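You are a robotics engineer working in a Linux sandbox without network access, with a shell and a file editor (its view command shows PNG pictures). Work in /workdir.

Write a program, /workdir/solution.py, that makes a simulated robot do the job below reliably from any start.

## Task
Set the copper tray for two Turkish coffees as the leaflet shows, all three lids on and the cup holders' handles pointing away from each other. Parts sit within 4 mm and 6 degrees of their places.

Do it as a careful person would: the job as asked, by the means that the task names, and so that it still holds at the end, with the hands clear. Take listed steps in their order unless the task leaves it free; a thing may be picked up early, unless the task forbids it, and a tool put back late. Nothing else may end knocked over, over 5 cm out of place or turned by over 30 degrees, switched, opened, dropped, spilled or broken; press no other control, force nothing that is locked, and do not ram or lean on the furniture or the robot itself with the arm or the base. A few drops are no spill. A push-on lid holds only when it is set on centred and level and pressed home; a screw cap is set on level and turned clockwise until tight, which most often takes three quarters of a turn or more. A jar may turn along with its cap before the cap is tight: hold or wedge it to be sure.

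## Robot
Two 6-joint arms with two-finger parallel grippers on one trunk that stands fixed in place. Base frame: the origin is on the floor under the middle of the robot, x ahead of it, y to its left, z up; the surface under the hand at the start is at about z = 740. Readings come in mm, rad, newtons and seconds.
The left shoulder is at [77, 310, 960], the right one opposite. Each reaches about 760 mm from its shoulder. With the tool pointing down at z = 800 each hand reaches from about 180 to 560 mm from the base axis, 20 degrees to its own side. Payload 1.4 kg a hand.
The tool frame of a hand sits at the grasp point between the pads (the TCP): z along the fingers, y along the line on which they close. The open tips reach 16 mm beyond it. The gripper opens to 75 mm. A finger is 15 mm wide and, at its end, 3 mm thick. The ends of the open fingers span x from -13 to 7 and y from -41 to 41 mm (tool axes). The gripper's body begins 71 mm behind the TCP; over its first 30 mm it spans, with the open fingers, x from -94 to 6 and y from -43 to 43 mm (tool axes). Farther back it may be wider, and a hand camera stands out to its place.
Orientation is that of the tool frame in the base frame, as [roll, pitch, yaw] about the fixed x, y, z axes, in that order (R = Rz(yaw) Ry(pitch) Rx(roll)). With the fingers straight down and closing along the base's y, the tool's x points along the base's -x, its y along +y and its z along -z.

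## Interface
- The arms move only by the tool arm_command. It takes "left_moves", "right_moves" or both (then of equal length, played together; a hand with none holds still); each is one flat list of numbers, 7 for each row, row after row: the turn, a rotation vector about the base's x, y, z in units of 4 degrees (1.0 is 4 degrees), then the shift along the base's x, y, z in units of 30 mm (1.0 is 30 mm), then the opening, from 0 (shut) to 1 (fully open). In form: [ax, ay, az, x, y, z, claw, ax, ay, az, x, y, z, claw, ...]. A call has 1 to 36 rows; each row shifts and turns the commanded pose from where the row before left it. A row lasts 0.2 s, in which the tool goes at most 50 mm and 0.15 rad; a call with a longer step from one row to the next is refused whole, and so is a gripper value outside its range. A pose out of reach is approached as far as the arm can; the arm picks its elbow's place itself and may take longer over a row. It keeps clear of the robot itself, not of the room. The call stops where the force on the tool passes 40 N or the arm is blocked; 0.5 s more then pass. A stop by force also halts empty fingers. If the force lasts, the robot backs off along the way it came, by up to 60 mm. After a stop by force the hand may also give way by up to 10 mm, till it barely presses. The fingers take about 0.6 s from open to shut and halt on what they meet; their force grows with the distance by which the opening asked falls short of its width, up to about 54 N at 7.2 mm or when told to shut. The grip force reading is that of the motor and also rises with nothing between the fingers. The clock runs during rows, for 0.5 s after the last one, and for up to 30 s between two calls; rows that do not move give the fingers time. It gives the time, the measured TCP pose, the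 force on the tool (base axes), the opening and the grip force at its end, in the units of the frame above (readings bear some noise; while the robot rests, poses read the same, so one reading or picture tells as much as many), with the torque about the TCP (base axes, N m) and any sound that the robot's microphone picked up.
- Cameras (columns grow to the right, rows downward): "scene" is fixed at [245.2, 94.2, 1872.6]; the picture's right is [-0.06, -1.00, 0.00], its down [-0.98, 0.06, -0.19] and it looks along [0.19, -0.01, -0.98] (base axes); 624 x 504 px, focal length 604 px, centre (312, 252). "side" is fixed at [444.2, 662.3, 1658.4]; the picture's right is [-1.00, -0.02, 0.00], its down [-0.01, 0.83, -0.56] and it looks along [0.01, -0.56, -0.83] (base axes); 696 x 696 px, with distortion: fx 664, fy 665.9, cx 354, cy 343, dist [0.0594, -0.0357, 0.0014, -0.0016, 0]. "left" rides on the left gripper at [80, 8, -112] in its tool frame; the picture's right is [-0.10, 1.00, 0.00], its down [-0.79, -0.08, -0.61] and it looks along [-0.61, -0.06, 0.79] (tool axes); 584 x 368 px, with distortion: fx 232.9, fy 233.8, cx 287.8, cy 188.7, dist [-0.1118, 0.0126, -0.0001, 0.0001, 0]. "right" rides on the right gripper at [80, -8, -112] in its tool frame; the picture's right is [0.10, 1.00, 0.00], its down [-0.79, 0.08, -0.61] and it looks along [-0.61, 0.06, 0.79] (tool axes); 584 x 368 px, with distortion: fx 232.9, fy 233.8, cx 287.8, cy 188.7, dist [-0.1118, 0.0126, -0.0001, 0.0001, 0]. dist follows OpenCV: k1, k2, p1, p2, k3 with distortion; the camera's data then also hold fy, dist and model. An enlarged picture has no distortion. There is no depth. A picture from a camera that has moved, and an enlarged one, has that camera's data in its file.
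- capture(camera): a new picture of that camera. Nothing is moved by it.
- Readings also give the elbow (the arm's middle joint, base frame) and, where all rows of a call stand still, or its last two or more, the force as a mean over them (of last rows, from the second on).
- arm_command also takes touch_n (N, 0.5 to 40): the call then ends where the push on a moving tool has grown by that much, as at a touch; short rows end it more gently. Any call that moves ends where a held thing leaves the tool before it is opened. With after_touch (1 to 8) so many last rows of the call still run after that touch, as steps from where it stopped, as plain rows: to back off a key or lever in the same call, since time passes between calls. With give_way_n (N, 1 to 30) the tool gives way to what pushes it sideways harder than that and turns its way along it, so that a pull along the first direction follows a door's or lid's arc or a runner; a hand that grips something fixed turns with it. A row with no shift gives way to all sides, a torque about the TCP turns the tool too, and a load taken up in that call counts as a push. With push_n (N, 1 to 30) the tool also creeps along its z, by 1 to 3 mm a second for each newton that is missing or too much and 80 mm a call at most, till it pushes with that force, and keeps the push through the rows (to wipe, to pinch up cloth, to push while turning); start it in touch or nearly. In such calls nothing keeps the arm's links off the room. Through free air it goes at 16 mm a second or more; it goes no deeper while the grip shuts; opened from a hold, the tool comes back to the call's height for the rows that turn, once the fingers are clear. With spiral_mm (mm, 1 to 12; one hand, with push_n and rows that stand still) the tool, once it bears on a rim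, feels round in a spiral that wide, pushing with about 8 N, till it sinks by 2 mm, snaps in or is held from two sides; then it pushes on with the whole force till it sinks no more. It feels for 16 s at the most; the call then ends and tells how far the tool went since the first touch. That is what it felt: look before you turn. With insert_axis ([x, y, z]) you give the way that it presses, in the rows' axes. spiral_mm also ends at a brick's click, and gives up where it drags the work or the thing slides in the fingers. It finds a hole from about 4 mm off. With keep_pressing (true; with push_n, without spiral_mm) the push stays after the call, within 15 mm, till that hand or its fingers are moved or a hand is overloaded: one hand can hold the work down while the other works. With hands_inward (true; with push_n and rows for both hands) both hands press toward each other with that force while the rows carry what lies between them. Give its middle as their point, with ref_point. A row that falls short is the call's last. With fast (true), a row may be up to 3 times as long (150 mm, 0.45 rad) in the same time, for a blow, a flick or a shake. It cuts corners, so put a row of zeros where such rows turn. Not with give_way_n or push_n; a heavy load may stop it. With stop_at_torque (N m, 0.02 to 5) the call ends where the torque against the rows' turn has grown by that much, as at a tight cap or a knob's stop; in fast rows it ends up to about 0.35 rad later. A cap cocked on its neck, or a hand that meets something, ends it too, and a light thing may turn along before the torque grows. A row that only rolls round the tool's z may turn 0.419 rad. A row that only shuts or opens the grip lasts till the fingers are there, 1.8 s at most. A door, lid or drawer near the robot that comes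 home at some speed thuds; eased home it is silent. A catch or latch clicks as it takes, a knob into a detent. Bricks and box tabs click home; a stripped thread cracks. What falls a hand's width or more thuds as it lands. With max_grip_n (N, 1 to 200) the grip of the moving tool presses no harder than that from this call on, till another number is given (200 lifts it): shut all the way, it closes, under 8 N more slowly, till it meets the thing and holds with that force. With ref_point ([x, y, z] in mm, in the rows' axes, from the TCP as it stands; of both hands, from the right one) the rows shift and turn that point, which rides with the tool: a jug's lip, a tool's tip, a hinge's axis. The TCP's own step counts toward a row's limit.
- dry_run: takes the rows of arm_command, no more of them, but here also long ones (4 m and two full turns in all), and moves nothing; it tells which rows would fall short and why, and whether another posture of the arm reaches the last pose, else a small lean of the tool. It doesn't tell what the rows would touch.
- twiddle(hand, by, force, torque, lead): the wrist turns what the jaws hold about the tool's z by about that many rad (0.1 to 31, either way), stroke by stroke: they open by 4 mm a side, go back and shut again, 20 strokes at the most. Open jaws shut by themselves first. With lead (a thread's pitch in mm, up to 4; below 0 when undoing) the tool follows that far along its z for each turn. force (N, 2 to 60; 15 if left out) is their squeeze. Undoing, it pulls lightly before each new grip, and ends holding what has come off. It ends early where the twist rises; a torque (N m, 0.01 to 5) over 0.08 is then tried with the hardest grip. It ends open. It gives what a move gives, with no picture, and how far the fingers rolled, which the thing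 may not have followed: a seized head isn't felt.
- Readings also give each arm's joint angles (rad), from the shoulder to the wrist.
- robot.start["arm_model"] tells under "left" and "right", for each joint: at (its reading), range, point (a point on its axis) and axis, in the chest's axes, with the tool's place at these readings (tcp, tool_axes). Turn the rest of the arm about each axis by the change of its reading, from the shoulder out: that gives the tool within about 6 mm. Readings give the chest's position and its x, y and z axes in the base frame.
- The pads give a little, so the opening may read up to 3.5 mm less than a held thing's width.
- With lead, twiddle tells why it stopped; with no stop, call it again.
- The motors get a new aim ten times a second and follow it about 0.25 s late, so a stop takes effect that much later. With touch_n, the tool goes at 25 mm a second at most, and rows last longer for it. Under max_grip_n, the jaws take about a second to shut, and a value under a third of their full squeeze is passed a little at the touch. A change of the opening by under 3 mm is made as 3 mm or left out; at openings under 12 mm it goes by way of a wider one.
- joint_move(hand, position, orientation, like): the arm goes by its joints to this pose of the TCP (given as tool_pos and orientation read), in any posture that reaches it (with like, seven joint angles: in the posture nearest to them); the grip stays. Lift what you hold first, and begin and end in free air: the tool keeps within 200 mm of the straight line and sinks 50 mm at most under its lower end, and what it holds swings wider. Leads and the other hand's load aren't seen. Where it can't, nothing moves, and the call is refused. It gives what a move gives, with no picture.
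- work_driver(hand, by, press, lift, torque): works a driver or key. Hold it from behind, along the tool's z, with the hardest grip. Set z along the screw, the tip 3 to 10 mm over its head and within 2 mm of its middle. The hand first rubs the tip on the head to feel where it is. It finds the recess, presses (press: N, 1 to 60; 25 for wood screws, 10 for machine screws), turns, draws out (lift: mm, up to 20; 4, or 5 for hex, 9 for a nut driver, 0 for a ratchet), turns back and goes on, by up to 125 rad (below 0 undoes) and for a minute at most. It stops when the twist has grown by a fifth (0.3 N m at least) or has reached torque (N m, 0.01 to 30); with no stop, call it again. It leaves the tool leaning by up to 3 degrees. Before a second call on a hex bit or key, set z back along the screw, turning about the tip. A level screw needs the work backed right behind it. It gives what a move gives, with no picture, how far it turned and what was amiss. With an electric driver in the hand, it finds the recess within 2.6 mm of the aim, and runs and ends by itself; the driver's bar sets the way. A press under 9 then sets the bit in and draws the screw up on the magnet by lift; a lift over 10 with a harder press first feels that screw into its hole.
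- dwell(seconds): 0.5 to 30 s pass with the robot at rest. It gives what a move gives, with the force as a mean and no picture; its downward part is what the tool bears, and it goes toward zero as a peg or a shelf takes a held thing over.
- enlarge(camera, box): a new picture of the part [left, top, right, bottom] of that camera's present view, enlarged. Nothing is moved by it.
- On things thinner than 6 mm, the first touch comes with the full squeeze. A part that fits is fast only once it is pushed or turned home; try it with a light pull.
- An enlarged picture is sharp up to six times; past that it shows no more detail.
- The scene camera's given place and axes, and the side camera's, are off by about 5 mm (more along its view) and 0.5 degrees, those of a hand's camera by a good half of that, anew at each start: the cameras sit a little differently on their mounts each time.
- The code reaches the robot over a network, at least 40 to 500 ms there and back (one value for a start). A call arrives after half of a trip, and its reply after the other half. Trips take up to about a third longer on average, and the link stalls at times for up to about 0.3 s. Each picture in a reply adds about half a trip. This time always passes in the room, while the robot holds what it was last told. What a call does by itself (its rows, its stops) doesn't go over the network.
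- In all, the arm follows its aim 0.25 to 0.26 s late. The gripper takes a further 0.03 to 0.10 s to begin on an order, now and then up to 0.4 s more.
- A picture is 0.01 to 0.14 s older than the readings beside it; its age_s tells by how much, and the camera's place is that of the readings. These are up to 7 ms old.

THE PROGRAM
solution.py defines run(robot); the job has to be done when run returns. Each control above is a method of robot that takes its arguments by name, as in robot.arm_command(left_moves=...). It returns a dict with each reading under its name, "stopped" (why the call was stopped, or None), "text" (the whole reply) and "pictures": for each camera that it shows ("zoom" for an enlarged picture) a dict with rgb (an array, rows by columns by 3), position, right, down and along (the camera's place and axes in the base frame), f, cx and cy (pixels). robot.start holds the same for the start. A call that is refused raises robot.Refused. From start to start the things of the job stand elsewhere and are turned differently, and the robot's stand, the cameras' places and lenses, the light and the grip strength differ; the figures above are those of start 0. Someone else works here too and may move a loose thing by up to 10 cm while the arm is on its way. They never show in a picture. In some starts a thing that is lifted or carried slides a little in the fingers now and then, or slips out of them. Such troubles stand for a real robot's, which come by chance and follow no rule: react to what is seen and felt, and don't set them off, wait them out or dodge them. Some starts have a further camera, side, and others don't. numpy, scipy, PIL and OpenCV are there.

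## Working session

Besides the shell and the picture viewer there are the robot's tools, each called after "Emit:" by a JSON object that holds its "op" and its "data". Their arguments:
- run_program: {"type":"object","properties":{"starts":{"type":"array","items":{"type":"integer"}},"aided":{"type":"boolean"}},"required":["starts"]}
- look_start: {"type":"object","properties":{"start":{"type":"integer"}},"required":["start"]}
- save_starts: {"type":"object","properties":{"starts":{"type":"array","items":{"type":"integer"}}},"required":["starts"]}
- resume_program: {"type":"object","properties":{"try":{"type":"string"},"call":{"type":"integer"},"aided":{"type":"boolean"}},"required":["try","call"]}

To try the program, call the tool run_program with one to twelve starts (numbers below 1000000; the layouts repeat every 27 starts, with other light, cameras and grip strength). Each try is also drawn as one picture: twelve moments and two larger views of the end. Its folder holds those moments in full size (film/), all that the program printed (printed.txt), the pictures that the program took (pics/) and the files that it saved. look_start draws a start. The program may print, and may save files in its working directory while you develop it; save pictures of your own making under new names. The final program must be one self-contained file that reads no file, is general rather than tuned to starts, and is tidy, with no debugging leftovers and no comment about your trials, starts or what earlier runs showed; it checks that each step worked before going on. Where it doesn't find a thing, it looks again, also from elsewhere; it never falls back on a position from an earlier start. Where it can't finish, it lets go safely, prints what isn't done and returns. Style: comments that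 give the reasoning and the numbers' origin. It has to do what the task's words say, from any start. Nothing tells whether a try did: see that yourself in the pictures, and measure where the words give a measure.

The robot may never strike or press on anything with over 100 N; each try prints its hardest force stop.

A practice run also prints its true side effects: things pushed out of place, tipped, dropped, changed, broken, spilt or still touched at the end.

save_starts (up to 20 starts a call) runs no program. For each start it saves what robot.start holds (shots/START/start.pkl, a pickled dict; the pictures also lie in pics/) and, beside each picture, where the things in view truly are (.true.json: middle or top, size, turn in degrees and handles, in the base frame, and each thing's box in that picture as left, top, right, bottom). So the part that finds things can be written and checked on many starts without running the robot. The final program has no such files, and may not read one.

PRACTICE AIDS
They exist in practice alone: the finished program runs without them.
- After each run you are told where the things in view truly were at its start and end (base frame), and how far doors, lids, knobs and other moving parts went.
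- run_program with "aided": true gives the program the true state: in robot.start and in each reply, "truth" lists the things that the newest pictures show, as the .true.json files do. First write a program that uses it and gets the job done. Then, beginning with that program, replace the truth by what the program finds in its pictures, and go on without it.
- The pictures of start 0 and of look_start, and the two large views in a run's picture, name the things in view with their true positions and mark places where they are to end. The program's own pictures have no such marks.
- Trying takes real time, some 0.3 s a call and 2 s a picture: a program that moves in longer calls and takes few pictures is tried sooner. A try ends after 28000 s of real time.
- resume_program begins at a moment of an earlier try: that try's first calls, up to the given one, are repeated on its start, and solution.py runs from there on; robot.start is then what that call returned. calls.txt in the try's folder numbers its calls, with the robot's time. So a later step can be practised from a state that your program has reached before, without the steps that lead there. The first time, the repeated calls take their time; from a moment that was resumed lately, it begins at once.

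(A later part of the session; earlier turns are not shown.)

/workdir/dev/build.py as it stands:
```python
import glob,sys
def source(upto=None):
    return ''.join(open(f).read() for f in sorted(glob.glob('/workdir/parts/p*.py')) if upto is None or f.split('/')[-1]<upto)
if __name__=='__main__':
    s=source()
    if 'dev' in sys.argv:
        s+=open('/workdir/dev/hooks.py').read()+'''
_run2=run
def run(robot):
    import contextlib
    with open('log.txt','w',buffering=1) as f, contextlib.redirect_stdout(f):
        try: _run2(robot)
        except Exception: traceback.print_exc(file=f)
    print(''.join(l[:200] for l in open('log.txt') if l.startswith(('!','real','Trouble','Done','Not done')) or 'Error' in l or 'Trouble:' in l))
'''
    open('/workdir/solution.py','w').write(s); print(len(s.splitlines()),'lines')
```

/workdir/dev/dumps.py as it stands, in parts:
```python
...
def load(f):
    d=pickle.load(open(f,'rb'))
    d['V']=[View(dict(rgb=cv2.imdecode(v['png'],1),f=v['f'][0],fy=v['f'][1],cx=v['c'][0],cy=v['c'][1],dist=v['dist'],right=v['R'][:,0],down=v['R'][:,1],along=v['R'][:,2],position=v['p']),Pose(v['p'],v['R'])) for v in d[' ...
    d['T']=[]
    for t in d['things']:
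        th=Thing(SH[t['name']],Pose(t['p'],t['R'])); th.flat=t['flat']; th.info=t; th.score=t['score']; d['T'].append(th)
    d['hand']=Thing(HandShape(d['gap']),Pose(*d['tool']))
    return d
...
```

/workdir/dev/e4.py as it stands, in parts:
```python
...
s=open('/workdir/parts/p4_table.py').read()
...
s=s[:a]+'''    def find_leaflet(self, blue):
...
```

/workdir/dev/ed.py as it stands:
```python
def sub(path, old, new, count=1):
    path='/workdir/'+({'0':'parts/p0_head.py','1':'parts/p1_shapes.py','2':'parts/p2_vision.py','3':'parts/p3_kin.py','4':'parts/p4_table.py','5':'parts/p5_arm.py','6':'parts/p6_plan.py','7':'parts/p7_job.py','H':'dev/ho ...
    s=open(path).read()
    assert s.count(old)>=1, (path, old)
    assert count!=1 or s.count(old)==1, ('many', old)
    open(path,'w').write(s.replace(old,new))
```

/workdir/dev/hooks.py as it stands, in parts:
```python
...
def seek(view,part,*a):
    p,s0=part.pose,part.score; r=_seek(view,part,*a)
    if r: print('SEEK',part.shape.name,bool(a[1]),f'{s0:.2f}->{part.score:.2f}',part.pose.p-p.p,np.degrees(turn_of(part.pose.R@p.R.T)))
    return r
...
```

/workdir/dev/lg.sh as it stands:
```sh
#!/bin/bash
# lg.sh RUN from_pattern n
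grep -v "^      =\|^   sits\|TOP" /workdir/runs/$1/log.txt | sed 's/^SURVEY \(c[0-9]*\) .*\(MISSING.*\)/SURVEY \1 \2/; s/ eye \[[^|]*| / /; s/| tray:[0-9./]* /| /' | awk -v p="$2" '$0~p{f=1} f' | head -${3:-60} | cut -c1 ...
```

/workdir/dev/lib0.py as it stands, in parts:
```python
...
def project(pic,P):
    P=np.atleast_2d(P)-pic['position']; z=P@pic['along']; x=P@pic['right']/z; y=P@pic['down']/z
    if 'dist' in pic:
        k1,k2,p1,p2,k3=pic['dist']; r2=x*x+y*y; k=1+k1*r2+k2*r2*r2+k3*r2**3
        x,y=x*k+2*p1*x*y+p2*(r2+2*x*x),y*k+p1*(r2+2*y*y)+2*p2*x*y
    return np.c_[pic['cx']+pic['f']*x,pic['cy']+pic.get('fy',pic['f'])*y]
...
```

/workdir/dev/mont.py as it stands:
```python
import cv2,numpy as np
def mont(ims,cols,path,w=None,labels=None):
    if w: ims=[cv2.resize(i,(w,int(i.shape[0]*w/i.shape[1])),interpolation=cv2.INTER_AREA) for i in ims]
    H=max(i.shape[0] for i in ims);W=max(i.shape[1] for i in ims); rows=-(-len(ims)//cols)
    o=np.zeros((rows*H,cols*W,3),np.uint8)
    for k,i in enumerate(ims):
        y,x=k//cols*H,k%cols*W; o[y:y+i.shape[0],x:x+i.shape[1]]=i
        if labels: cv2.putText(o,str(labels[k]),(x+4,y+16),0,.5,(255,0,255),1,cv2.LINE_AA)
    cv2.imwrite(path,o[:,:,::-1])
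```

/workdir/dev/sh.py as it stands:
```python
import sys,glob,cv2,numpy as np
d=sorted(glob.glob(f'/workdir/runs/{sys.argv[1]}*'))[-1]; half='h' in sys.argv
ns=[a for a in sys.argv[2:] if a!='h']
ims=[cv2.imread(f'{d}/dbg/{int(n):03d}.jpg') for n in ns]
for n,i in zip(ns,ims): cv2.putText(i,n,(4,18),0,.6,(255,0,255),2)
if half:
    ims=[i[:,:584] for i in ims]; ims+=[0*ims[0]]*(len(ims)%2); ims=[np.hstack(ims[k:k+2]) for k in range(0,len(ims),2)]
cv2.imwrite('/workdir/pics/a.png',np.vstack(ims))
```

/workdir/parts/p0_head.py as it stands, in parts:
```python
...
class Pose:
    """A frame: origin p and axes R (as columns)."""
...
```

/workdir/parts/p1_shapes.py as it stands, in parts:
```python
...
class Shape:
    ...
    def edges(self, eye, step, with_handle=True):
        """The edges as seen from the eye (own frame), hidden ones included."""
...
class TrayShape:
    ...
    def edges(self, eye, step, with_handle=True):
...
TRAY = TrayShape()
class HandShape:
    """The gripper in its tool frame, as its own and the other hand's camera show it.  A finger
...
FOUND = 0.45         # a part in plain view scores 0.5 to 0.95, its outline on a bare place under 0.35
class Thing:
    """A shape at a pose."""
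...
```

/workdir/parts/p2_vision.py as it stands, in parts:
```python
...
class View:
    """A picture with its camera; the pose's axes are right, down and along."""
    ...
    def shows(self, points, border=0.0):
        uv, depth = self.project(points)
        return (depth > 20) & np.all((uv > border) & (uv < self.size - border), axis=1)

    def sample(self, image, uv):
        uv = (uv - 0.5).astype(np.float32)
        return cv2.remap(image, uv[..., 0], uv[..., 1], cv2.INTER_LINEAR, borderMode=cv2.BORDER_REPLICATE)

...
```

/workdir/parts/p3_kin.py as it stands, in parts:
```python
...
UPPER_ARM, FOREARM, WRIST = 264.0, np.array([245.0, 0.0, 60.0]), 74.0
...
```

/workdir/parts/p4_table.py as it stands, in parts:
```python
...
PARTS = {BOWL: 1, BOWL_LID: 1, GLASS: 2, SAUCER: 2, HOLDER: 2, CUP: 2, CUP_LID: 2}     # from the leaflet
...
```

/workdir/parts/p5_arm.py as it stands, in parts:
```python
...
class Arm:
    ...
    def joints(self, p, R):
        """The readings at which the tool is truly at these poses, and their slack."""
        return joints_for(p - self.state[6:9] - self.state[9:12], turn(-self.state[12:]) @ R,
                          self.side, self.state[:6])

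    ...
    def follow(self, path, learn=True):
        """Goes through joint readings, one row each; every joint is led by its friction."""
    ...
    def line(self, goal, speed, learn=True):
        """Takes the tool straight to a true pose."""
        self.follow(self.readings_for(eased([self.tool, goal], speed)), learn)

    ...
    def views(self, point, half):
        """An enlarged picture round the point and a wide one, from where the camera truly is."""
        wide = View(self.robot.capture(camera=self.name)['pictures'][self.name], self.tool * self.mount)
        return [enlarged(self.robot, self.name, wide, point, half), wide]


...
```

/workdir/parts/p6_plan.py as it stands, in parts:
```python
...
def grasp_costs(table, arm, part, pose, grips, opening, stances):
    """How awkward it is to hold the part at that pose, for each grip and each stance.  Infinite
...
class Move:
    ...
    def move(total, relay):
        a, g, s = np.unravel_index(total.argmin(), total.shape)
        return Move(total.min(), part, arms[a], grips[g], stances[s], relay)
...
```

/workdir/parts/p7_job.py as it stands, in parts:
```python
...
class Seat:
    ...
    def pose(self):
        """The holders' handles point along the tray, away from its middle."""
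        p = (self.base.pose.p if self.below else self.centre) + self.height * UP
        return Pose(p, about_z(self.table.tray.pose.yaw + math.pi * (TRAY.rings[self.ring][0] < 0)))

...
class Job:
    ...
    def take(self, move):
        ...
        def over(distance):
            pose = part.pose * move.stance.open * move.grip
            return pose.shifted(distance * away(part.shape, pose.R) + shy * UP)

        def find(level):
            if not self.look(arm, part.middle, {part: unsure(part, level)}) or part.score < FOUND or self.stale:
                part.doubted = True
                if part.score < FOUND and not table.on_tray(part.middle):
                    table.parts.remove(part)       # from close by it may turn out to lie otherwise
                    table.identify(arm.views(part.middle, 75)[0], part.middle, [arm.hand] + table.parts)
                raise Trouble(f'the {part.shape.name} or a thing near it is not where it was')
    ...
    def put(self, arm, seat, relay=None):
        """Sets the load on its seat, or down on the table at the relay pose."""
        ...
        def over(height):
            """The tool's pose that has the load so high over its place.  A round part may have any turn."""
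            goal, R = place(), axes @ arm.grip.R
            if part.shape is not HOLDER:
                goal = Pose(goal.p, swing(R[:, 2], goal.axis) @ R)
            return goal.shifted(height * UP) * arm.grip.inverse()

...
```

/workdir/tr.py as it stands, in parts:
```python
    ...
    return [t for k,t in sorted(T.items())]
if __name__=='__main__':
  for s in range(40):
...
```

```bash
cd /workdir/dev; python - <<'E'
from ed import sub
sub(5,"""        q = self.joints(np.array([pose.p for pose in poses]), np.array([pose.R for pose in poses]))[0]
        return np.clip""","""        \"\"\"The elbow stays bent by 0.25 rad: stretched, it may flip over, and its friction reads as a great force.\"\"\"
        q = self.joints(np.array([pose.p for pose in poses]), np.array([pose.R for pose in poses]))[0]
        q[:, 1:4] += np.outer(np.maximum(STRAIGHT + 0.25 - q[:, 2], 0), [-0.5, 1, -0.5])
        return np.clip""")
sub(3,"""UPPER_ARM, FOREARM, WRIST = 264.0, np.array([245.0, 0.0, 60.0]), 74.0
""","""UPPER_ARM, FOREARM, WRIST = 264.0, np.array([245.0, 0.0, 60.0]), 74.0
STRAIGHT = math.atan2(FOREARM[2], FOREARM[0])     # the elbow's reading when the arm is stretched
""")
sub(3,"q2 = bend + math.atan2(FOREARM[2], FOREARM[0])","q2 = bend + STRAIGHT")
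sub(7,"""    def take(self, move):
""","""    def take(self, move):
        \"\"\"Picks the part up, unless it turns out to stand so that another grasp has to be chosen.\"\"\"
""")
sub(7,"""        find(4)
        arm.line(over(20), 12)
""","""        find(4)
        if np.isinf(grasp_costs(table, arm, part, part.pose, [move.grip], arm.opening, [move.stance])).all():
            arm.busy_with = None
            return
        arm.line(over(20), 12)
""")
sub(7,"""            self.put(move.arm, seat, move.relay)
            if all""","""            if move.arm.held:
                self.put(move.arm, seat, move.relay)
            if all""")
sub(7,"""            moved = thing.score < FOUND + 0.25 * (held or thing.lying) and seek(views[0], thing, screens, held and arm.tool)
""","""            poor = thing.score < FOUND + 0.25 * (held or thing.lying)
            moved = poor and seek(views[0], thing, screens, held and arm.tool)
""")
E
cd ..; grep -B4 "^Trouble" runs/045_start208/log.txt | grep -v "^      =" | cut -c1-260 | head -24; echo; grep -B3 "^Trouble" runs/045_start95/log.txt | grep -v "^      =" | cut -c1-260 | head -12; grep "^SURVEY" runs/045_start208/log.txt | head -3 | cut -c1-700
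```

```text
CHOOSE c172 t322 glass [675.8 422.6 784.6] left cost 1.8 lean 45 glass+ None
   L37 c177 eye [ 0.7  1.2 -0.4] [ 0.1 -0.1 -0. ] | glass[-3.6 -4.6  1.6][-12.8   9.3  -0.1] | glass:0.61/157
   L38 c180 eye [-0.1  0.6 -0.6] [-0.  -0.1  0. ] | glass[-0.1 -0.6  0.6][1.8 4.9 0.1] | glass:0.21/125
   L39 c180 eye [-1.5  3.7 -3.8] [0.1 0.2 0.1] | glass[-0.3 -3.6  3.3][-5.2 -6.9 -0.1] | glass:0.29/152 cup lid:0.00/19
Trouble: the glass or a thing near it is not where it was
--
CHOOSE c206 t369 glass [673.3 419.  784. ] left cost 1.9 lean 44 glass+ None
   L40 c209 eye [ 0.7  0.7 -0.5] [ 0.1 -0.1 -0. ] | glass[-3.3 -3.1  2.1][-10.    8.4  -0.1] | glass:0.62/156
   L41 c212 eye [ 0.8 -0.3 -0.5] [ 0.   0.1 -0. ] | glass[-0.6  0.2  0.6][-2.  -3.6 -0.1] | glass:0.19/150
   L42 c212 eye [ 1.3  6.6 -1.2] [ 0.  -0.   0.2] | glass[-2.2 -7.6  1.3][ 1.9 -4.9  0. ] | glass:0.31/151
Trouble: the glass or a thing near it is not where it was
--
   L91 c448 eye [-0.2 -0.   0.1] [ 0. -0.  0.] | holder[ 0.1  0.1 -0.1][-0.3  0.2 -0.2] | holder:0.80/169
   trim [0.4 0.6 0.2] -> [-0.2  0.3 -0.5] 4
   fingers 0 gap 50.5
   L92 c456 eye [ 0.  -0.3  0.2] [-0. -0. -0.] | holder[ 0.5 -0.3  0.6][0.  0.2 0. ] | cup lid:0.36/18 holder:0.78/157
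Trouble: the right arm was stopped: stopped in row 6 (right hand): the held thing left the tool; the commanded pose is now the measured one
--
   trim [  4.5   1.2 -19. ] -> [16.3 10.8 -7.5] 4
   L143 c726 eye [-2.8 -1.3 -3. ] [-0.2  0.  -0.1] | saucer[0.  0.1 0. ][-0. -0.  0.] cup[-0. -0. -0.][-0.  0. -0.] holder[ 0. -0. -0.][ 0. -0. -0.] cup lid[ 0.1  0.1 -0.5][ 2.5 -3.6  0. ] | tray:0.40/154 saucer:0.40/83 saucer:0.00/20 bowl lid:0.41/122 cup:0.0
Trouble: the cup lid has swung too far in the fingers
--
   sits holder saucer+ 0.54/118 aside 1.1 twist 0.9 tilt 0.0
SURVEY c761 t1421 tray [467.7  80.2 740. ] -8 saucer[551, 30, 752] 0.40/0.40; saucer[375, 55, 752] 0.59/0.49; bowl lid[474, 117, 811] 0.90/0.79; cup[552, 32, 784] 0.74/0.75; cup lid[377, 56, 824] 0.90/0.90; cup[377, 56, 784] 0.14/0.03; bowl[473, 116, 766] 0.47

CHOOSE c214 t368 saucer [461.2 303.3 755.8] right cost 4.3 lean 53 saucer- None
   L45 c218 eye [-0.1 -0.8 -5.5] [-0.4  0.2  0. ] | saucer[1.3 6.3 0. ][ 0.  -0.  -0.3] | tray:0.87/89 saucer:0.49/131 cup:0.32/110 cup lid:0.31/128 holder:0.42/88
   L46 c221 eye [-1.3  0.4 -2.4] [-0.5  0.4  0.1] | saucer[ 0.2 -2.7 -0. ][ 0.  0. -0.] | tray:0.83/50 saucer:0.43/122 cup:0.72/97 cup lid:0.33/118 holder:0.49/64
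Trouble: the saucer or a thing near it is not where it was
--
CHOOSE c248 t414 saucer [461.2 303.3 755.8] right cost 4.3 lean 53 saucer- None
   L47 c252 eye [-0.4 -1.  -4.4] [-0.6  0.4  0. ] | saucer[1.3 2.5 0. ][ 0.  0. -0.] | tray:0.85/82 cup:0.72/110 cup lid:0.34/122 holder:0.44/84 saucer:0.54/129
   L48 c255 eye [-0.6 -0.3 -1.4] [-0.3  0.1  0.2] | saucer[-0.4 -0.3  0. ][ 0.  0. -0.] | tray:0.84/53 cup:0.70/109 cup lid:0.41/121 holder:0.50/61 saucer:0.39/119
Trouble: the saucer or a thing near it is not where it was
--
   fingers 0 gap 49.1
   L157 c791 eye [-0.2 -0.3 -1. ] [ 0.1 -0.   0. ] | cup[ 1.   0.3 -1.2][-2.2  2.1  0. ] | tray:0.67/92 saucer:0.58/61 cup:0.24/22 holder:0.60/99 bowl lid:0.76/16 cup lid:0.56/81 glass:0.73/51 bowl:0.66/50 holder:0.67/76 saucer:0.76/56 cup:0.77/84
SURVEY c25 t81 tray [467.9  80.8 740. ] -8 saucer[443, -153, 760] 0.94/0.95; saucer[395, 317, 754] 0.90/0.89 T3; glass[676, 423, 785] 0.68/0.69 T17; bowl lid[633, -170, 776] 0.83/0.70; cup[555, -144, 771] 0.88/0.95; cup lid[540, 436, 771] 0.70/0.89; cup[499, 287, 771] 0.78/0.92; holder[399, -280, 768] 0.85/0.83; bowl[624, 277, 766] 0.88/0.89 T3; cup lid[553, -338, 772] 0.79/0.77 T21; glass[671, -318, 780] 0.72/0.62; holder[392, 531, 762] 0.69/0.62 MISSING []
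SURVEY c206 t369 tray [467.8  80.6 740. ] -8 saucer[443, -154, 756] 0.94/0.95; saucer[395, 317, 753] 0.91/0.89 T3; bowl lid[474, 117, 811] 0.90/0.76; cup[555, -144, 771] 0.87/0.95; cup lid[540, 436, 771] 0.70/0.90; cup[499, 287, 771] 0.78/0.92; holder[399, -281, 766] 0.85/0.83; bowl[473, 116, 766] 0.70/0.31; cup lid[553, -339, 772] 0.79/0.77 T21; glass[396, 151, 780] 0.69/0.68; holder[392, 531, 762] 0.69/0.61; glass[673, 419, 784] 0.72/0.73 T14 MISSING []
SURVEY c238 t411 tray [467.7  80.6 740. ] -8 saucer[443, -154, 756] 0.94/0.95; saucer[395, 317, 753] 0.90/0.89 T3; bowl lid[474, 117, 811] 0.89/0.74; cup[555, -144, 771] 0.87/0.95; cup lid[540, 436, 771] 0.69/0.90; cup[499, 287, 771] 0.77/0.92; holder[399, -281, 766] 0.85/0.83; bowl[473, 116, 766] 0.70/0.31; cup lid[553, -339, 772] 0.79/0.78 T20; glass[396, 151, 780] 0.69/0.68; holder[392, 531, 762] 0.69/0.61; glass[669, 419, 784] 0.75/0.76 T14 MISSING []
```

```bash
cd /workdir; dev/lg.sh 045_start208 'L137 ' 16 250; python dev/sh.py 045_start95 45 46 48
```

```text
   L137 c693 cup lid[-0.3 -1.5 -0.7][-0.8 -0.1 -0. ] | cup lid:0.84/120
   L138 c696 cup lid[ 0.1 -0.2 -0.5][-0.4  0.   0. ] | cup lid:0.84/119
   trim [ 0.2  1.1 -1.8] -> [ 0.5 -0.2 -3.1] 1
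   trim [-2.9 -0.5 -2.2] -> [-1.6  0.6 -3.3] 4
   trim [0.2 0.  1.4] -> [0.2 0.  1.4] 0
   fingers 0 gap 10.8
   L139 c707 cup lid[-0.4  0.8 -4.4][-1.2  0.2 -0.2] | cup lid:0.70/91
   L140 c710 saucer[ 0.2 -0.3  0. ][-0.  0. -0.] cup[ 0.7 -1.1  0. ][-0.  0. -0.] holder[ 0.1 -1.3 -0. ][0. 0. 0.] cup lid[-0.   0.1  0.3][ 0.4 -0.5  0. ] | saucer:0.76/87 bowl lid:0.87/119 cup:0.76/49 bowl:0.65/87 glass:0.63/107 glass:0.57/156 holde
   L141 c713 saucer[-0. -0. -0.][-0. -0. -0.] cup[-0.1  0.  -0. ][-0. -0.  0.] holder[ 0.  -0.1 -0. ][ 0.  0. -0.] cup lid[ 0.1 -0.3 -0.2][ 0.7 -0.2 -0.3] | saucer:0.77/87 bowl lid:0.85/130 cup:0.75/40 bowl:0.68/88 glass:0.62/81 glass:0.56/156 holder
   trim [-1.9 -0.1 -9.7] -> [ 1.1  0.8 -5.5] 4
   L142 c719 saucer[-0.  -0.1 -0. ][-0. -0. -0.] cup[-0.   0.2  0. ][-0. -0.  0.] holder[-0.  -0.1 -0. ][ 0. -0. -0.] cup lid[ 0.  -0.2 -0.4][ 2.5 -2.3 -0.2] | saucer:0.80/87 bowl lid:0.85/131 cup:0.72/35 bowl:0.67/89 glass:0.65/90 glass:0.58/156 hol
   trim [  4.5   1.2 -19. ] -> [16.3 10.8 -7.5] 4
   L143 c726 saucer[0.  0.1 0. ][-0. -0.  0.] cup[-0. -0. -0.][-0.  0. -0.] holder[ 0. -0. -0.][ 0. -0. -0.] cup lid[ 0.1  0.1 -0.5][ 2.5 -3.6  0. ] | saucer:0.40/83 saucer:0.00/20 bowl lid:0.41/122 cup:0.00/10 cup lid:0.32/21 cup:0.28/14 bowl:0.47/8
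Trouble: the cup lid has swung too far in the fingers
   fingers 0 gap 10.8
   L144 c731 cup lid[ 0.1  0.3 -0.3][ 2.1 -3.8  0.5] | saucer:0.65/113 cup lid:0.80/97 cup:0.31/31 holder:0.64/161 cup lid:0.64/87
```

View /workdir/pics/a.png

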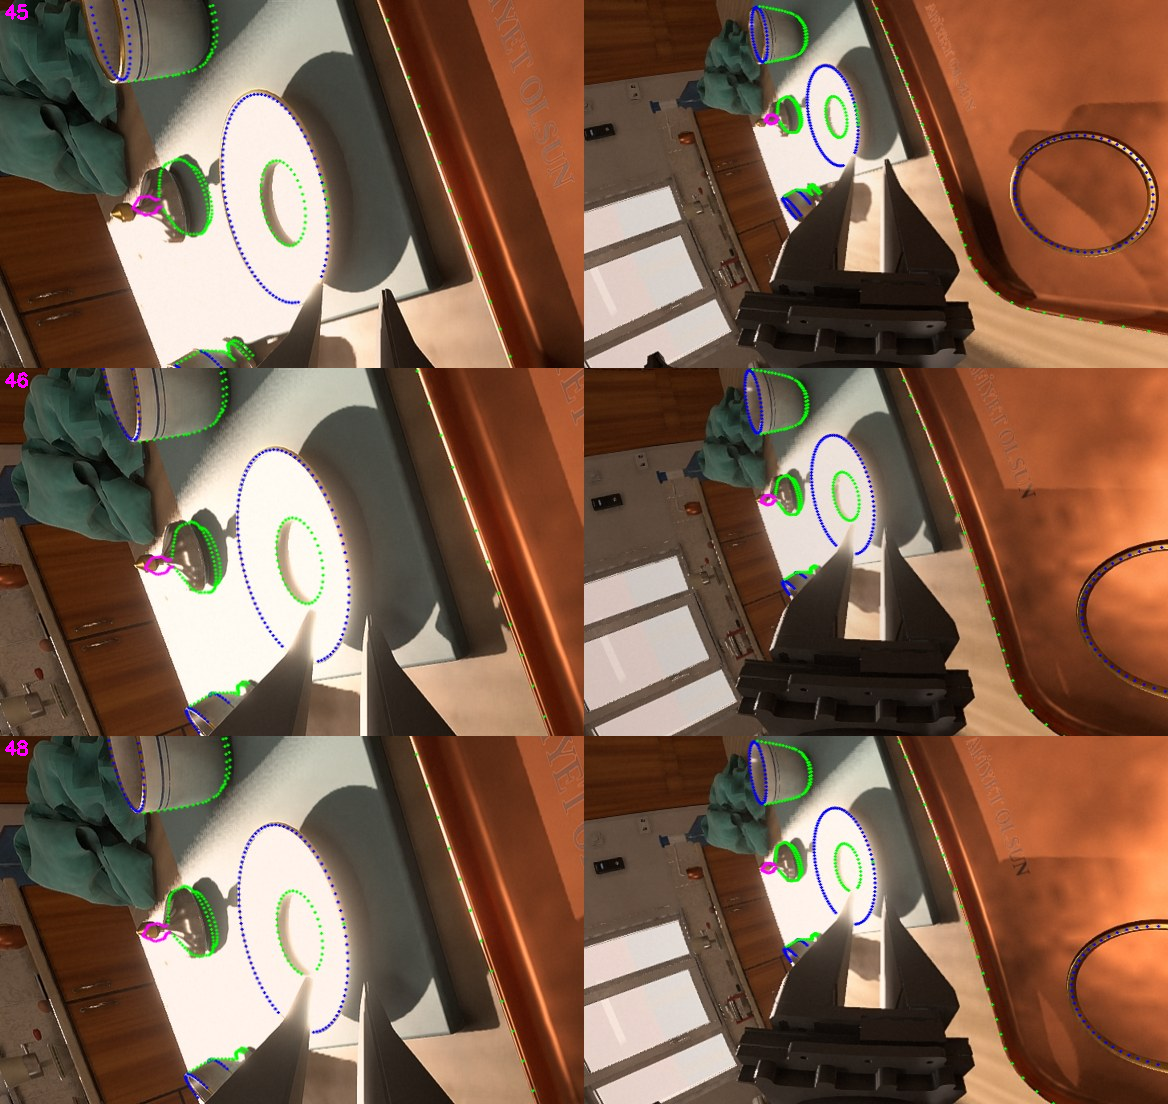

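```bash
cd /workdir; cat parts/p2*; python - <<'E'
import pickle,numpy as np
np.set_printoptions(precision=3,suppress=True,linewidth=170)
F=pickle.load(open('runs/045_start208/follow.pkl','rb'))
for f in F:
    if 703<f['c']<730: print(f['c'],f['side'],f['kind'],'want',f['path'][-1] if 'path' in f else '','got',f['q'],'aim',f['aim'],'sag',f['sag'])
E
```

```text
# ------------------------------------------------------------------ pictures and fitting

def channels(rgb):
    """Brightness, two hues and goldness.  They are logarithms, so that shade and a
    colour cast shift them evenly and leave the steps at edges as they are."""
    r, g, b = cv2.split(np.log(rgb.astype(np.float32) + 12))
    gold = g - b - 0.5 * np.abs(r - g - 0.2)      # gold has r - g near 0.2, copper near 0.55
    return cv2.merge([(r + g + b) / 3, 1.5 * (r - g), 1.5 * (g - b), gold])


class View:
    """A picture with its camera; the pose's axes are right, down and along."""

    def __init__(self, picture, pose=None):
        axes = np.array([picture['right'], picture['down'], picture['along']]).T
        self.pose = pose or Pose(picture['position'], Rotation.from_matrix(axes).as_matrix())
        self.f = np.array([picture['f'], picture.get('fy', picture['f'])])
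        self.centre = np.array([picture['cx'], picture['cy']])
        self.dist = picture.get('dist')
        self.rgb = picture['rgb']
        self.size = np.array(self.rgb.shape[1::-1])
        self.pyramid = [self.rgb]

    @cached_property
    def data(self):
        return cv2.GaussianBlur(channels(self.rgb), (0, 0), 0.7)

    def project(self, points):
        """Pixel coordinates (from the picture's corner) and depths of points."""
        q = self.pose.into(np.atleast_2d(points))
        depth = np.maximum(q[:, 2], 1e-3)
        xy = np.clip(q[:, :2] / depth[:, None], -3, 3)
        if self.dist is not None:
            k1, k2, p1, p2, k3 = self.dist
            x, y = xy.T
            r2 = x * x + y * y
            k = 1 + r2 * (k1 + r2 * (k2 + r2 * k3))
            xy = np.c_[x * k + 2 * p1 * x * y + p2 * (r2 + 2 * x * x),
                       y * k + p1 * (r2 + 2 * y * y) + 2 * p2 * x * y]
        return xy * self.f + self.centre, depth

    def shows(self, points, border=0.0):
        uv, depth = self.project(points)
        return (depth > 20) & np.all((uv > border) & (uv < self.size - border), axis=1)

    def sample(self, image, uv):
        uv = (uv - 0.5).astype(np.float32)
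        return cv2.remap(image, uv[..., 0], uv[..., 1], cv2.INTER_LINEAR, borderMode=cv2.BORDER_REPLICATE)

    def across(self, rows):
        """For edge samples: pixels, the picture's normals there, and pixels per mm."""
        uv = self.project(rows[:, :3])[0]
        side = unit(np.cross(rows[:, 3:6], rows[:, :3] - self.pose.p))
        side *= np.where(np.sum(side * rows[:, 6:9], axis=1) < 0, -1, 1)[:, None]
        run = unit(self.project(rows[:, :3] + 0.1 * rows[:, 3:6])[0] - uv)
        normal = np.c_[run[:, 1], -run[:, 0]]
        scale = np.sum((self.project(rows[:, :3] + 0.1 * side)[0] - uv) * normal, axis=1) / 0.1
        return uv, normal * np.sign(scale)[:, None], np.maximum(np.abs(scale), 1e-3), side

    def measure(self, rows, reach):
        """Looks across each edge sample, reach mm to either side.  Gives the direction of
        the look, the offsets (mm) and strengths (0 to 1) of the best three edges found,
        and the size of a pixel."""
        uv, normal, scale, side = self.across(rows)
        kind, width = rows[:, 9], rows[:, 10] * scale
        half = int(2 * (reach * np.median(scale) + width.max()) + 8)
        t = np.arange(-half, half + 1) * 0.5
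        uv = uv + normal * (width * (kind == PLAIN))[:, None]
        line = uv[:, None] + normal[:, None] * t[:, None]
        run = 1.5 * np.c_[-normal[:, 1], normal[:, 0]][:, None]
        data = sum(self.sample(self.data, line + k * run) for k in (-1, 0, 1)) / 3
        slope = np.zeros_like(data)
        slope[:, 2:-2] = data[:, 4:] - data[:, :-4]
        plain = np.linalg.norm(slope[..., :3], axis=2)
        gold = np.ascontiguousarray(slope[..., 3])
        # A wire is a rise of goldness and a fall, its own width apart.
        column, row = np.meshgrid(np.arange(len(t)) + 0.5, np.arange(len(rows)) + 0.5)
        apart = 2 * np.hypot(width, 1.0)[:, None] - 0.3
        rise = np.maximum(self.sample(gold, np.dstack([column - apart, row])), 0)
        fall = np.maximum(-self.sample(gold, np.dstack([column + apart, row])), 0)
        response = np.where(kind[:, None] == WIRE, np.sqrt(rise * fall),
                            np.where(kind[:, None] == PLAIN, plain, np.maximum(-gold, 0)))
        left, mid, right = response[:, :-2], response[:, 1:-1], response[:, 2:]
        offset = (t[1:-1] + 0.25 * (right - left) / np.maximum(2 * mid - left - right, 1e-6)) / scale[:, None]
        peak = (mid > left) & (mid >= right) & (np.abs(offset) < reach)
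        strength = np.where(peak, mid * mid / (mid * mid + 0.08 ** 2), 0)    # grain stays under 0.04
        best = np.argsort(-strength * (1 - 0.4 * np.minimum(np.abs(offset) / reach, 1)), axis=1)[:, :3]
        return (side, np.take_along_axis(np.where(peak, offset, 0), best, 1),
                np.take_along_axis(strength, best, 1), 1 / scale)

    def ray_to(self, uv, height):
        """Where the ray through a pixel (of a picture without distortion) is at that height."""
        ray = self.pose.R @ [*((uv - self.centre) / self.f), 1.0]
        return self.pose.p + ray * (height - self.pose.p[2]) / min(ray[2], -0.05)

    def facing(self, point, half, scale, along=None):
        """What a camera in the same place would show that looks straight at the point (or along
        the given way), half mm to each side of it at scale pixels per mm."""
        along = unit(point - self.pose.p) if along is None else along
        right = unit(np.cross(self.pose.R[:, 1], along))
        down = np.cross(along, right)
        n = int(half * scale)
        x, y = np.meshgrid(*[(np.arange(2 * n) + 0.5 - n) / scale] * 2)
        points = point + x.reshape(-1, 1) * right + y.reshape(-1, 1) * down
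        off_x, off_y, distance = np.array([right, down, along]) @ (point - self.pose.p)
        halvings = int(np.clip(math.log2(self.f[0] / distance / scale) + 0.3, 0, 3))
        while len(self.pyramid) <= halvings:
            self.pyramid.append(cv2.resize(self.pyramid[-1], None, fx=0.5, fy=0.5, interpolation=cv2.INTER_AREA))
        uv = self.project(points)[0].reshape(2 * n, 2 * n, 2) / 2 ** halvings
        return View(dict(position=self.pose.p, right=right, down=down, along=along, f=distance * scale,
                         cx=n - off_x * scale, cy=n - off_y * scale, rgb=self.sample(self.pyramid[halvings], uv)))


def enlarged(robot, camera, view, point, half):
    """A new picture that shows half mm above and below the point, enlarged six times at most."""
    (uv,), (depth,) = view.project(point)
    size = view.size * np.clip(2 * half * view.f[0] / depth / view.size[1], 1 / 6, 0.9)
    corner = np.clip(uv - size / 2, 0, view.size - size)
    box = [int(round(edge)) for edge in (*corner, *(corner + size))]
    return View(robot.enlarge(camera=camera, box=box)['pictures']['zoom'], view.pose)


def stitched(tiles):
    """One picture from enlarged parts of a camera's view."""
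    f = tiles[0]['f']
    boxes = [np.array([-t['cx'], -t['cy'], t['rgb'].shape[1] - t['cx'], t['rgb'].shape[0] - t['cy']]) * f / t['f']
             for t in tiles]
    corner = np.min(boxes, axis=0)[:2]
    width, height = np.round(np.max(boxes, axis=0)[2:] - corner).astype(int)
    rgb = np.zeros((height, width, 3), np.uint8)
    for tile, box in zip(tiles, boxes):
        k = f / tile['f']
        rgb = cv2.warpAffine(tile['rgb'], np.c_[k * np.eye(2), box[:2] - corner + (k - 1) / 2], (width, height),
                             rgb, cv2.INTER_NEAREST, cv2.BORDER_TRANSPARENT)
    return dict(tiles[0], rgb=rgb, cx=-corner[0], cy=-corner[1])


def spread_of(level, up, tilt, yaw):
    """A covariance from mm level and up and from degrees of tilt and of yaw."""
    return np.diag(np.r_[level, level, up, np.radians([tilt, tilt, yaw])] ** 2)


class Freedom:
    """Things or views that may move as one in a fit, and how far that is likely: the
    covariance of their shift and of their turn about the pivot."""

    def __init__(self, members, pivot, covariance):
        self.members, self.pivot = members, np.array(pivot, float)
        self.covariance = self.left_over = covariance        # before the fit and after it
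        self.moved = np.zeros(6)

    def apply(self, twist):
        R = turn(twist[3:])
        for member in self.members:
            member.pose = member.pose.turned(R, self.pivot).shifted(twist[:3])
        self.pivot = self.pivot + twist[:3]
        self.moved += twist


def loose(thing, level=10.0, up=10.0, tilt=15.0, yaw=15.0):
    return Freedom([thing], thing.middle, spread_of(level, up, tilt, yaw))


def fit(views, things, freedoms, reaches, screens=(), step=3.0, with_handle=True):
    """Moves the freedoms till the things' edges lie on those of the pictures.  Each round
    looks less far.  Sets each thing's score: the share of its edges that were found."""
    screens = list(screens)
    # Glints and shadows make a part look a percent larger or smaller; that must not pass for distance.
    sized = [thing for thing in things if isinstance(thing.shape, Shape)]
    prior = block_diag(*[np.linalg.inv(f.covariance) for f in freedoms], np.eye(len(sized)) / 0.012 ** 2)
    for reach in reaches:
        parts = []
        for index, thing in enumerate(things):
            rows = thing.edges(views[0].pose.p, step, screens, with_handle)
            for view in views:                      # the sharpest view comes first
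                shown = view.shows(rows[:, :3], 5) if len(rows) else np.zeros(0, bool)
                seen, rows = rows[shown], rows[~shown]
                if len(seen) == 0:
                    continue
                side, offset, strength, pixel = view.measure(seen, reach)
                growth = np.sum(side * (seen[:, :3] - thing.middle), axis=1, keepdims=True)
                jacobian = np.hstack([((thing in f.members) - (view in f.members))
                                      * np.c_[side, np.cross(seen[:, :3] - f.pivot, side)] for f in freedoms]
                                     + [growth * (thing is other) for other in sized])
                parts.append((jacobian, offset, strength, pixel, seen[:, 9], np.full(len(seen), index)))
        for thing in things:
            thing.score = thing.gold = thing.seen = 0
        if not parts:
            return
        jacobian, offset, strength, pixel, kind, owner = map(np.concatenate, zip(*parts))
        # An edge is good to half a pixel; the shapes to 0.15 mm at wires, 0.4 mm elsewhere.
        noise = np.hypot(0.5 * pixel, np.where(kind == PLAIN, 0.4, 0.15))
        moved = np.concatenate([f.moved for f in freedoms] + [np.zeros(len(sized))])
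        twist = np.zeros(len(prior))
        for share in (0.6, 0.45, 0.3, 0.2, 0.12):
            sigma = np.hypot(share * reach, noise)[:, None]
            miss = offset - (jacobian @ twist)[:, None]
            weight = strength * np.exp(-0.5 * (miss / sigma) ** 2)
            weight /= weight.sum(axis=1, keepdims=True) + 0.15
            # Neighbouring samples share their errors: about six of them count as one.
            weight /= 6 * (noise[:, None] ** 2 + 0.25 * (sigma ** 2 - noise[:, None] ** 2))
            normal = jacobian.T @ (jacobian * weight.sum(axis=1)[:, None]) + prior
            twist = np.linalg.solve(normal, jacobian.T @ (weight * offset).sum(axis=1) - prior @ moved)
        for k, freedom in enumerate(freedoms):
            freedom.apply(twist[6 * k:6 * k + 6])
    miss = offset - (jacobian @ twist)[:, None]
    found = (strength * np.exp(-0.125 * (miss / noise[:, None]) ** 2)).max(axis=1)
    for index, thing in enumerate(things):
        own, gold = owner == index, (owner == index) & (kind != PLAIN)
        thing.seen = int(own.sum())
        thing.score = float(found[own].sum() / (own.sum() + 3))
        thing.gold = float(found[gold].sum() / max(gold.sum() + 1, 16))
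    left_over = np.linalg.inv(normal)
    for k, freedom in enumerate(freedoms):
        freedom.left_over = left_over[6 * k:6 * k + 6, 6 * k:6 * k + 6]


class Finder:
    """Finds where in a view a set of edges fits, by adding up shifted maps of edges in
    each direction.  It is meant for views with about one pixel per mm."""

    def __init__(self, view):
        self.view, self.maps = view, {}

    def map(self, kind, sector):
        if (kind, sector) not in self.maps:
            data = self.view.data
            n = np.array([math.cos(sector * math.pi / 8), math.sin(sector * math.pi / 8)])

            def at(image, shift):
                return cv2.warpAffine(image, np.c_[np.eye(2), -shift], image.shape[1::-1],
                                      borderMode=cv2.BORDER_REPLICATE)
            gold, run = np.ascontiguousarray(data[..., 3]), np.array([-n[1], n[0]])
            if kind == WIRE:
                value = gold - np.maximum(at(gold, 2.5 * n), at(gold, -2.5 * n))
                value -= 0.7 * np.maximum(gold - np.maximum(at(gold, 2.5 * run), at(gold, -2.5 * run)), 0)
            elif kind == GOLD_EDGE:
                value = 0.7 * (at(gold, -1.2 * n) - at(gold, 1.2 * n) - np.abs(at(gold, run) - at(gold, -run)))
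            else:
                value = (np.linalg.norm((at(data, n) - at(data, -n))[..., :3], axis=2)
                         - np.linalg.norm((at(data, run) - at(data, -run))[..., :3], axis=2))
            value = np.maximum(value, 0) ** 2
            value = cv2.dilate(value / (value + 0.08 ** 2), np.ones((3, 3), np.uint8))
            value = cv2.GaussianBlur(value, (0, 0), 0.9)
            # Where edges are everywhere, as in print, one more of them tells little.
            self.maps[kind, sector] = value - 0.7 * cv2.blur(value, (21, 21))
        return self.maps[kind, sector]

    def scores(self, rows, border, roll=0.0):
        """How well the edges fit when the picture's middle is moved to each pixel that is at
        least border away from its sides; they may be rolled about that middle."""
        uv, normal, scale, _ = self.view.across(rows)
        kinds = rows[:, 9].astype(int)
        uv = uv + normal * (rows[:, 10] * scale * (kinds == PLAIN))[:, None] - self.view.size / 2
        corners = np.round(uv @ about_z(roll)[:2, :2].T).astype(int) + border
        angles = np.arctan2(normal[:, 1], normal[:, 0]) + roll
        sectors = np.round(angles * 8 / math.pi).astype(int) % np.where(kinds == GOLD_EDGE, 16, 8)
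        inside = np.all((corners >= 0) & (corners <= 2 * border), axis=1)
        w, h = self.view.size - 2 * border
        total = np.zeros((h, w), np.float32)
        for (x, y), kind, sector in zip(corners[inside].tolist(), kinds[inside].tolist(), sectors[inside].tolist()):
            total += self.map(kind, sector)[y:y + h, x:x + w]
        return total / (inside.sum() + 4)

    def best(self, rows, border, count=1, roll=0.0):
        """The best places for the edges: their scores, and their shifts in pixels."""
        scores, found = self.scores(rows, border, roll), []
        for _ in range(count):
            _, value, _, (x, y) = cv2.minMaxLoc(scores)
            found.append((value, np.array([x, y]) + border - self.view.size / 2))
            cv2.circle(scores, (x, y), 12, -1.0, -1)
        return found
705 -1 follow want [-0.134  1.029  0.936  1.11   1.735  1.454] got [-0.132  1.02   0.944  1.11   1.737  1.454] aim [-0.13   1.011  0.927  1.121  1.741  1.448] sag [-0.    -0.002 -0.001  0.003 -0.001 -0.001]
708 -1 follow want [0.58  1.078 0.601 0.906 1.546 0.043] got [0.581 1.084 0.611 0.902 1.546 0.045] aim [0.583 1.095 0.59  0.917 1.537 0.036] sag [-0.001  0.001 -0.004  0.003 -0.002 -0.001]
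711 -1 follow want [0.585 1.141 0.594 0.863 1.546 0.045] got [0.584 1.154 0.559 0.879 1.546 0.042] aim [0.588 1.157 0.579 0.86  1.541 0.037] sag [-0.001 -0.001 -0.008  0.004 -0.002 -0.002]
717 -1 trim want  got [0.587 1.162 0.555 0.892 1.555 0.041] aim [0.588 1.151 0.562 0.884 1.556 0.042] sag [-0.001 -0.005  0.005 -0.001 -0.002 -0.001]
720 -1 follow want [0.59  1.313 0.236 1.12  1.571 0.043] got [0.591 1.23  0.355 1.048 1.566 0.044] aim [0.594 1.3   0.24  1.124 1.576 0.047] sag [-0.001 -0.005  0.005 -0.001 -0.002 -0.001]
724 -1 trim want  got [0.59  1.241 0.365 1.091 1.568 0.042] aim [0.591 1.24  0.345 1.07  1.571 0.043] sag [-0.001  0.024 -0.03   0.024  0.    -0.001]
728 -1 follow want [0.59  1.284 0.239 1.173 1.568 0.042] got [0.589 1.267 0.35  1.178 1.568 0.042] aim [0.589 1.252 0.284 1.163 1.569 0.041] sag [-0.001  0.024 -0.03   0.024  0.    -0.001]
729 -1 follow want [0.519 0.211 2.238 0.294 1.583 0.079] got [0.514 0.242 2.206 0.318 1.586 0.078] aim [0.514 0.251 2.215 0.31  1.59  0.084] sag [-0.001  0.024 -0.03   0.024  0.    -0.001]
```

```bash
cd /workdir/dev; cat > t69.py <<'E'
from core import *
SH={s.name:s for s in [*PARTS,TRAY]}
def load(f):
    d=pickle.load(open(f,'rb')); V=[]
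    for v in d['views']:
        V.append(View(dict(rgb=cv2.imdecode(v['png'],1),position=v['p'],right=v['R'][:,0],down=v['R'][:,1],along=v['R'][:,2],f=v['f'][0],fy=v['f'][1],cx=v['c'][0],cy=v['c'][1],dist=v['dist'])))
    T=[Thing(SH[t['name']],Pose(t['p'],t['R'])) for t in d['things']]
    return d,V,T
if __name__=='__main__':
  for run in sys.argv[1:]:
    for f in sorted(glob.glob(f'/workdir/runs/{run}/dump/*.pkl')):
        d,V,T=load(f)
        for t,th in zip(d['things'],T):
            if (t['target'] or t['held']) and t['name']!='tray' and t['score']<0.52 and not t['rider']:
                rows=th.edges(V[0].pose.p,3,[Thing(HandShape(d['gap']),Pose(*d['tool']))]+T); rows=rows[V[0].shows(rows[:,:3],5)]
                if not len(rows): continue
                px=V[0].sample(V[0].rgb,V[0].project(rows[:,:3])[0][None])[0]
                print(run,f[-7:-4],t['name'],'%.2f'%t['score'],len(rows),'max>245 %.2f min>235 %.2f min>220 %.2f'%((px.max(1)>245).mean(),(px.min(1)>235).mean(),(px.min(1)>220).mean()))
E
python t69.py 045_start95 045_start94 045_start96 045_start97 045_start208 041_start93
```

```text
045_start95 045 saucer 0.49 131 max>245 0.45 min>235 0.00 min>220 0.23
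045_start95 046 saucer 0.43 122 max>245 0.49 min>235 0.14 min>220 0.27
045_start95 048 saucer 0.39 119 max>245 0.39 min>235 0.03 min>220 0.25
045_start95 064 saucer 0.50 146 max>245 0.35 min>235 0.10 min>220 0.34
045_start95 065 saucer 0.44 146 max>245 0.27 min>235 0.00 min>220 0.23
045_start95 066 saucer 0.42 146 max>245 0.18 min>235 0.00 min>220 0.17
045_start95 067 saucer 0.41 146 max>245 0.28 min>235 0.18 min>220 0.23
045_start95 068 saucer 0.44 146 max>245 0.05 min>235 0.00 min>220 0.13
045_start95 182 cup 0.52 74 max>245 0.00 min>235 0.00 min>220 0.00
045_start95 227 cup 0.51 77 max>245 0.06 min>235 0.00 min>220 0.00
045_start96 134 cup 0.02 90 max>245 0.00 min>235 0.00 min>220 0.00
045_start208 046 glass 0.31 122 max>245 0.00 min>235 0.00 min>220 0.00
045_start208 149 cup lid 0.07 122 max>245 0.00 min>235 0.00 min>220 0.00
041_start93 058 saucer 0.20 140 max>245 0.09 min>235 0.04 min>220 0.04
041_start93 069 saucer 0.29 127 max>245 0.00 min>235 0.02 min>220 0.22
041_start93 070 saucer 0.19 140 max>245 0.14 min>235 0.31 min>220 0.49
```

```bash
cd /workdir; grep -n "0\.35" parts/p*.py | cut -c1-170
```

```text
parts/p1_shapes.py:270:FOUND = 0.45         # a part in plain view scores 0.5 to 0.95, its outline on a bare place under 0.35
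parts/p4_table.py:122:        evidence.append(((strength * np.exp(-0.5 * offset ** 2)).max(axis=1) - 0.35).sum())
parts/p4_table.py:238:        if part.shape is HOLDER and part.score > 0.35:
parts/p5_arm.py:14:WANDER = spread_of(1.5, 1.5, 0.35, 0.35)
parts/p5_arm.py:123:            self.sag = np.clip(self.sag + 0.35 * (last - self.q), -0.03, 0.03)
parts/p6_plan.py:116:    cost = ((tilt / 0.75) ** 2 + (slant / 0.35) ** 2 + (np.maximum(0.3 - slack, 0) / 0.18) ** 2
parts/p7_job.py:273:        agreed = sum((thing.score - 0.35) * thing.seen for thing in near) > -5
parts/p7_job.py:414:            if not relay and (not seen or part.score < 0.35):
parts/p7_job.py:456:        if part.score > 0.35 and abs(part.pose.p[2] - goal.p[2]) < 7:
parts/p7_job.py:460:        if not self.look(arm, part.middle, {part: unsure(part, 1.5)}) or part.score < 0.35:
```

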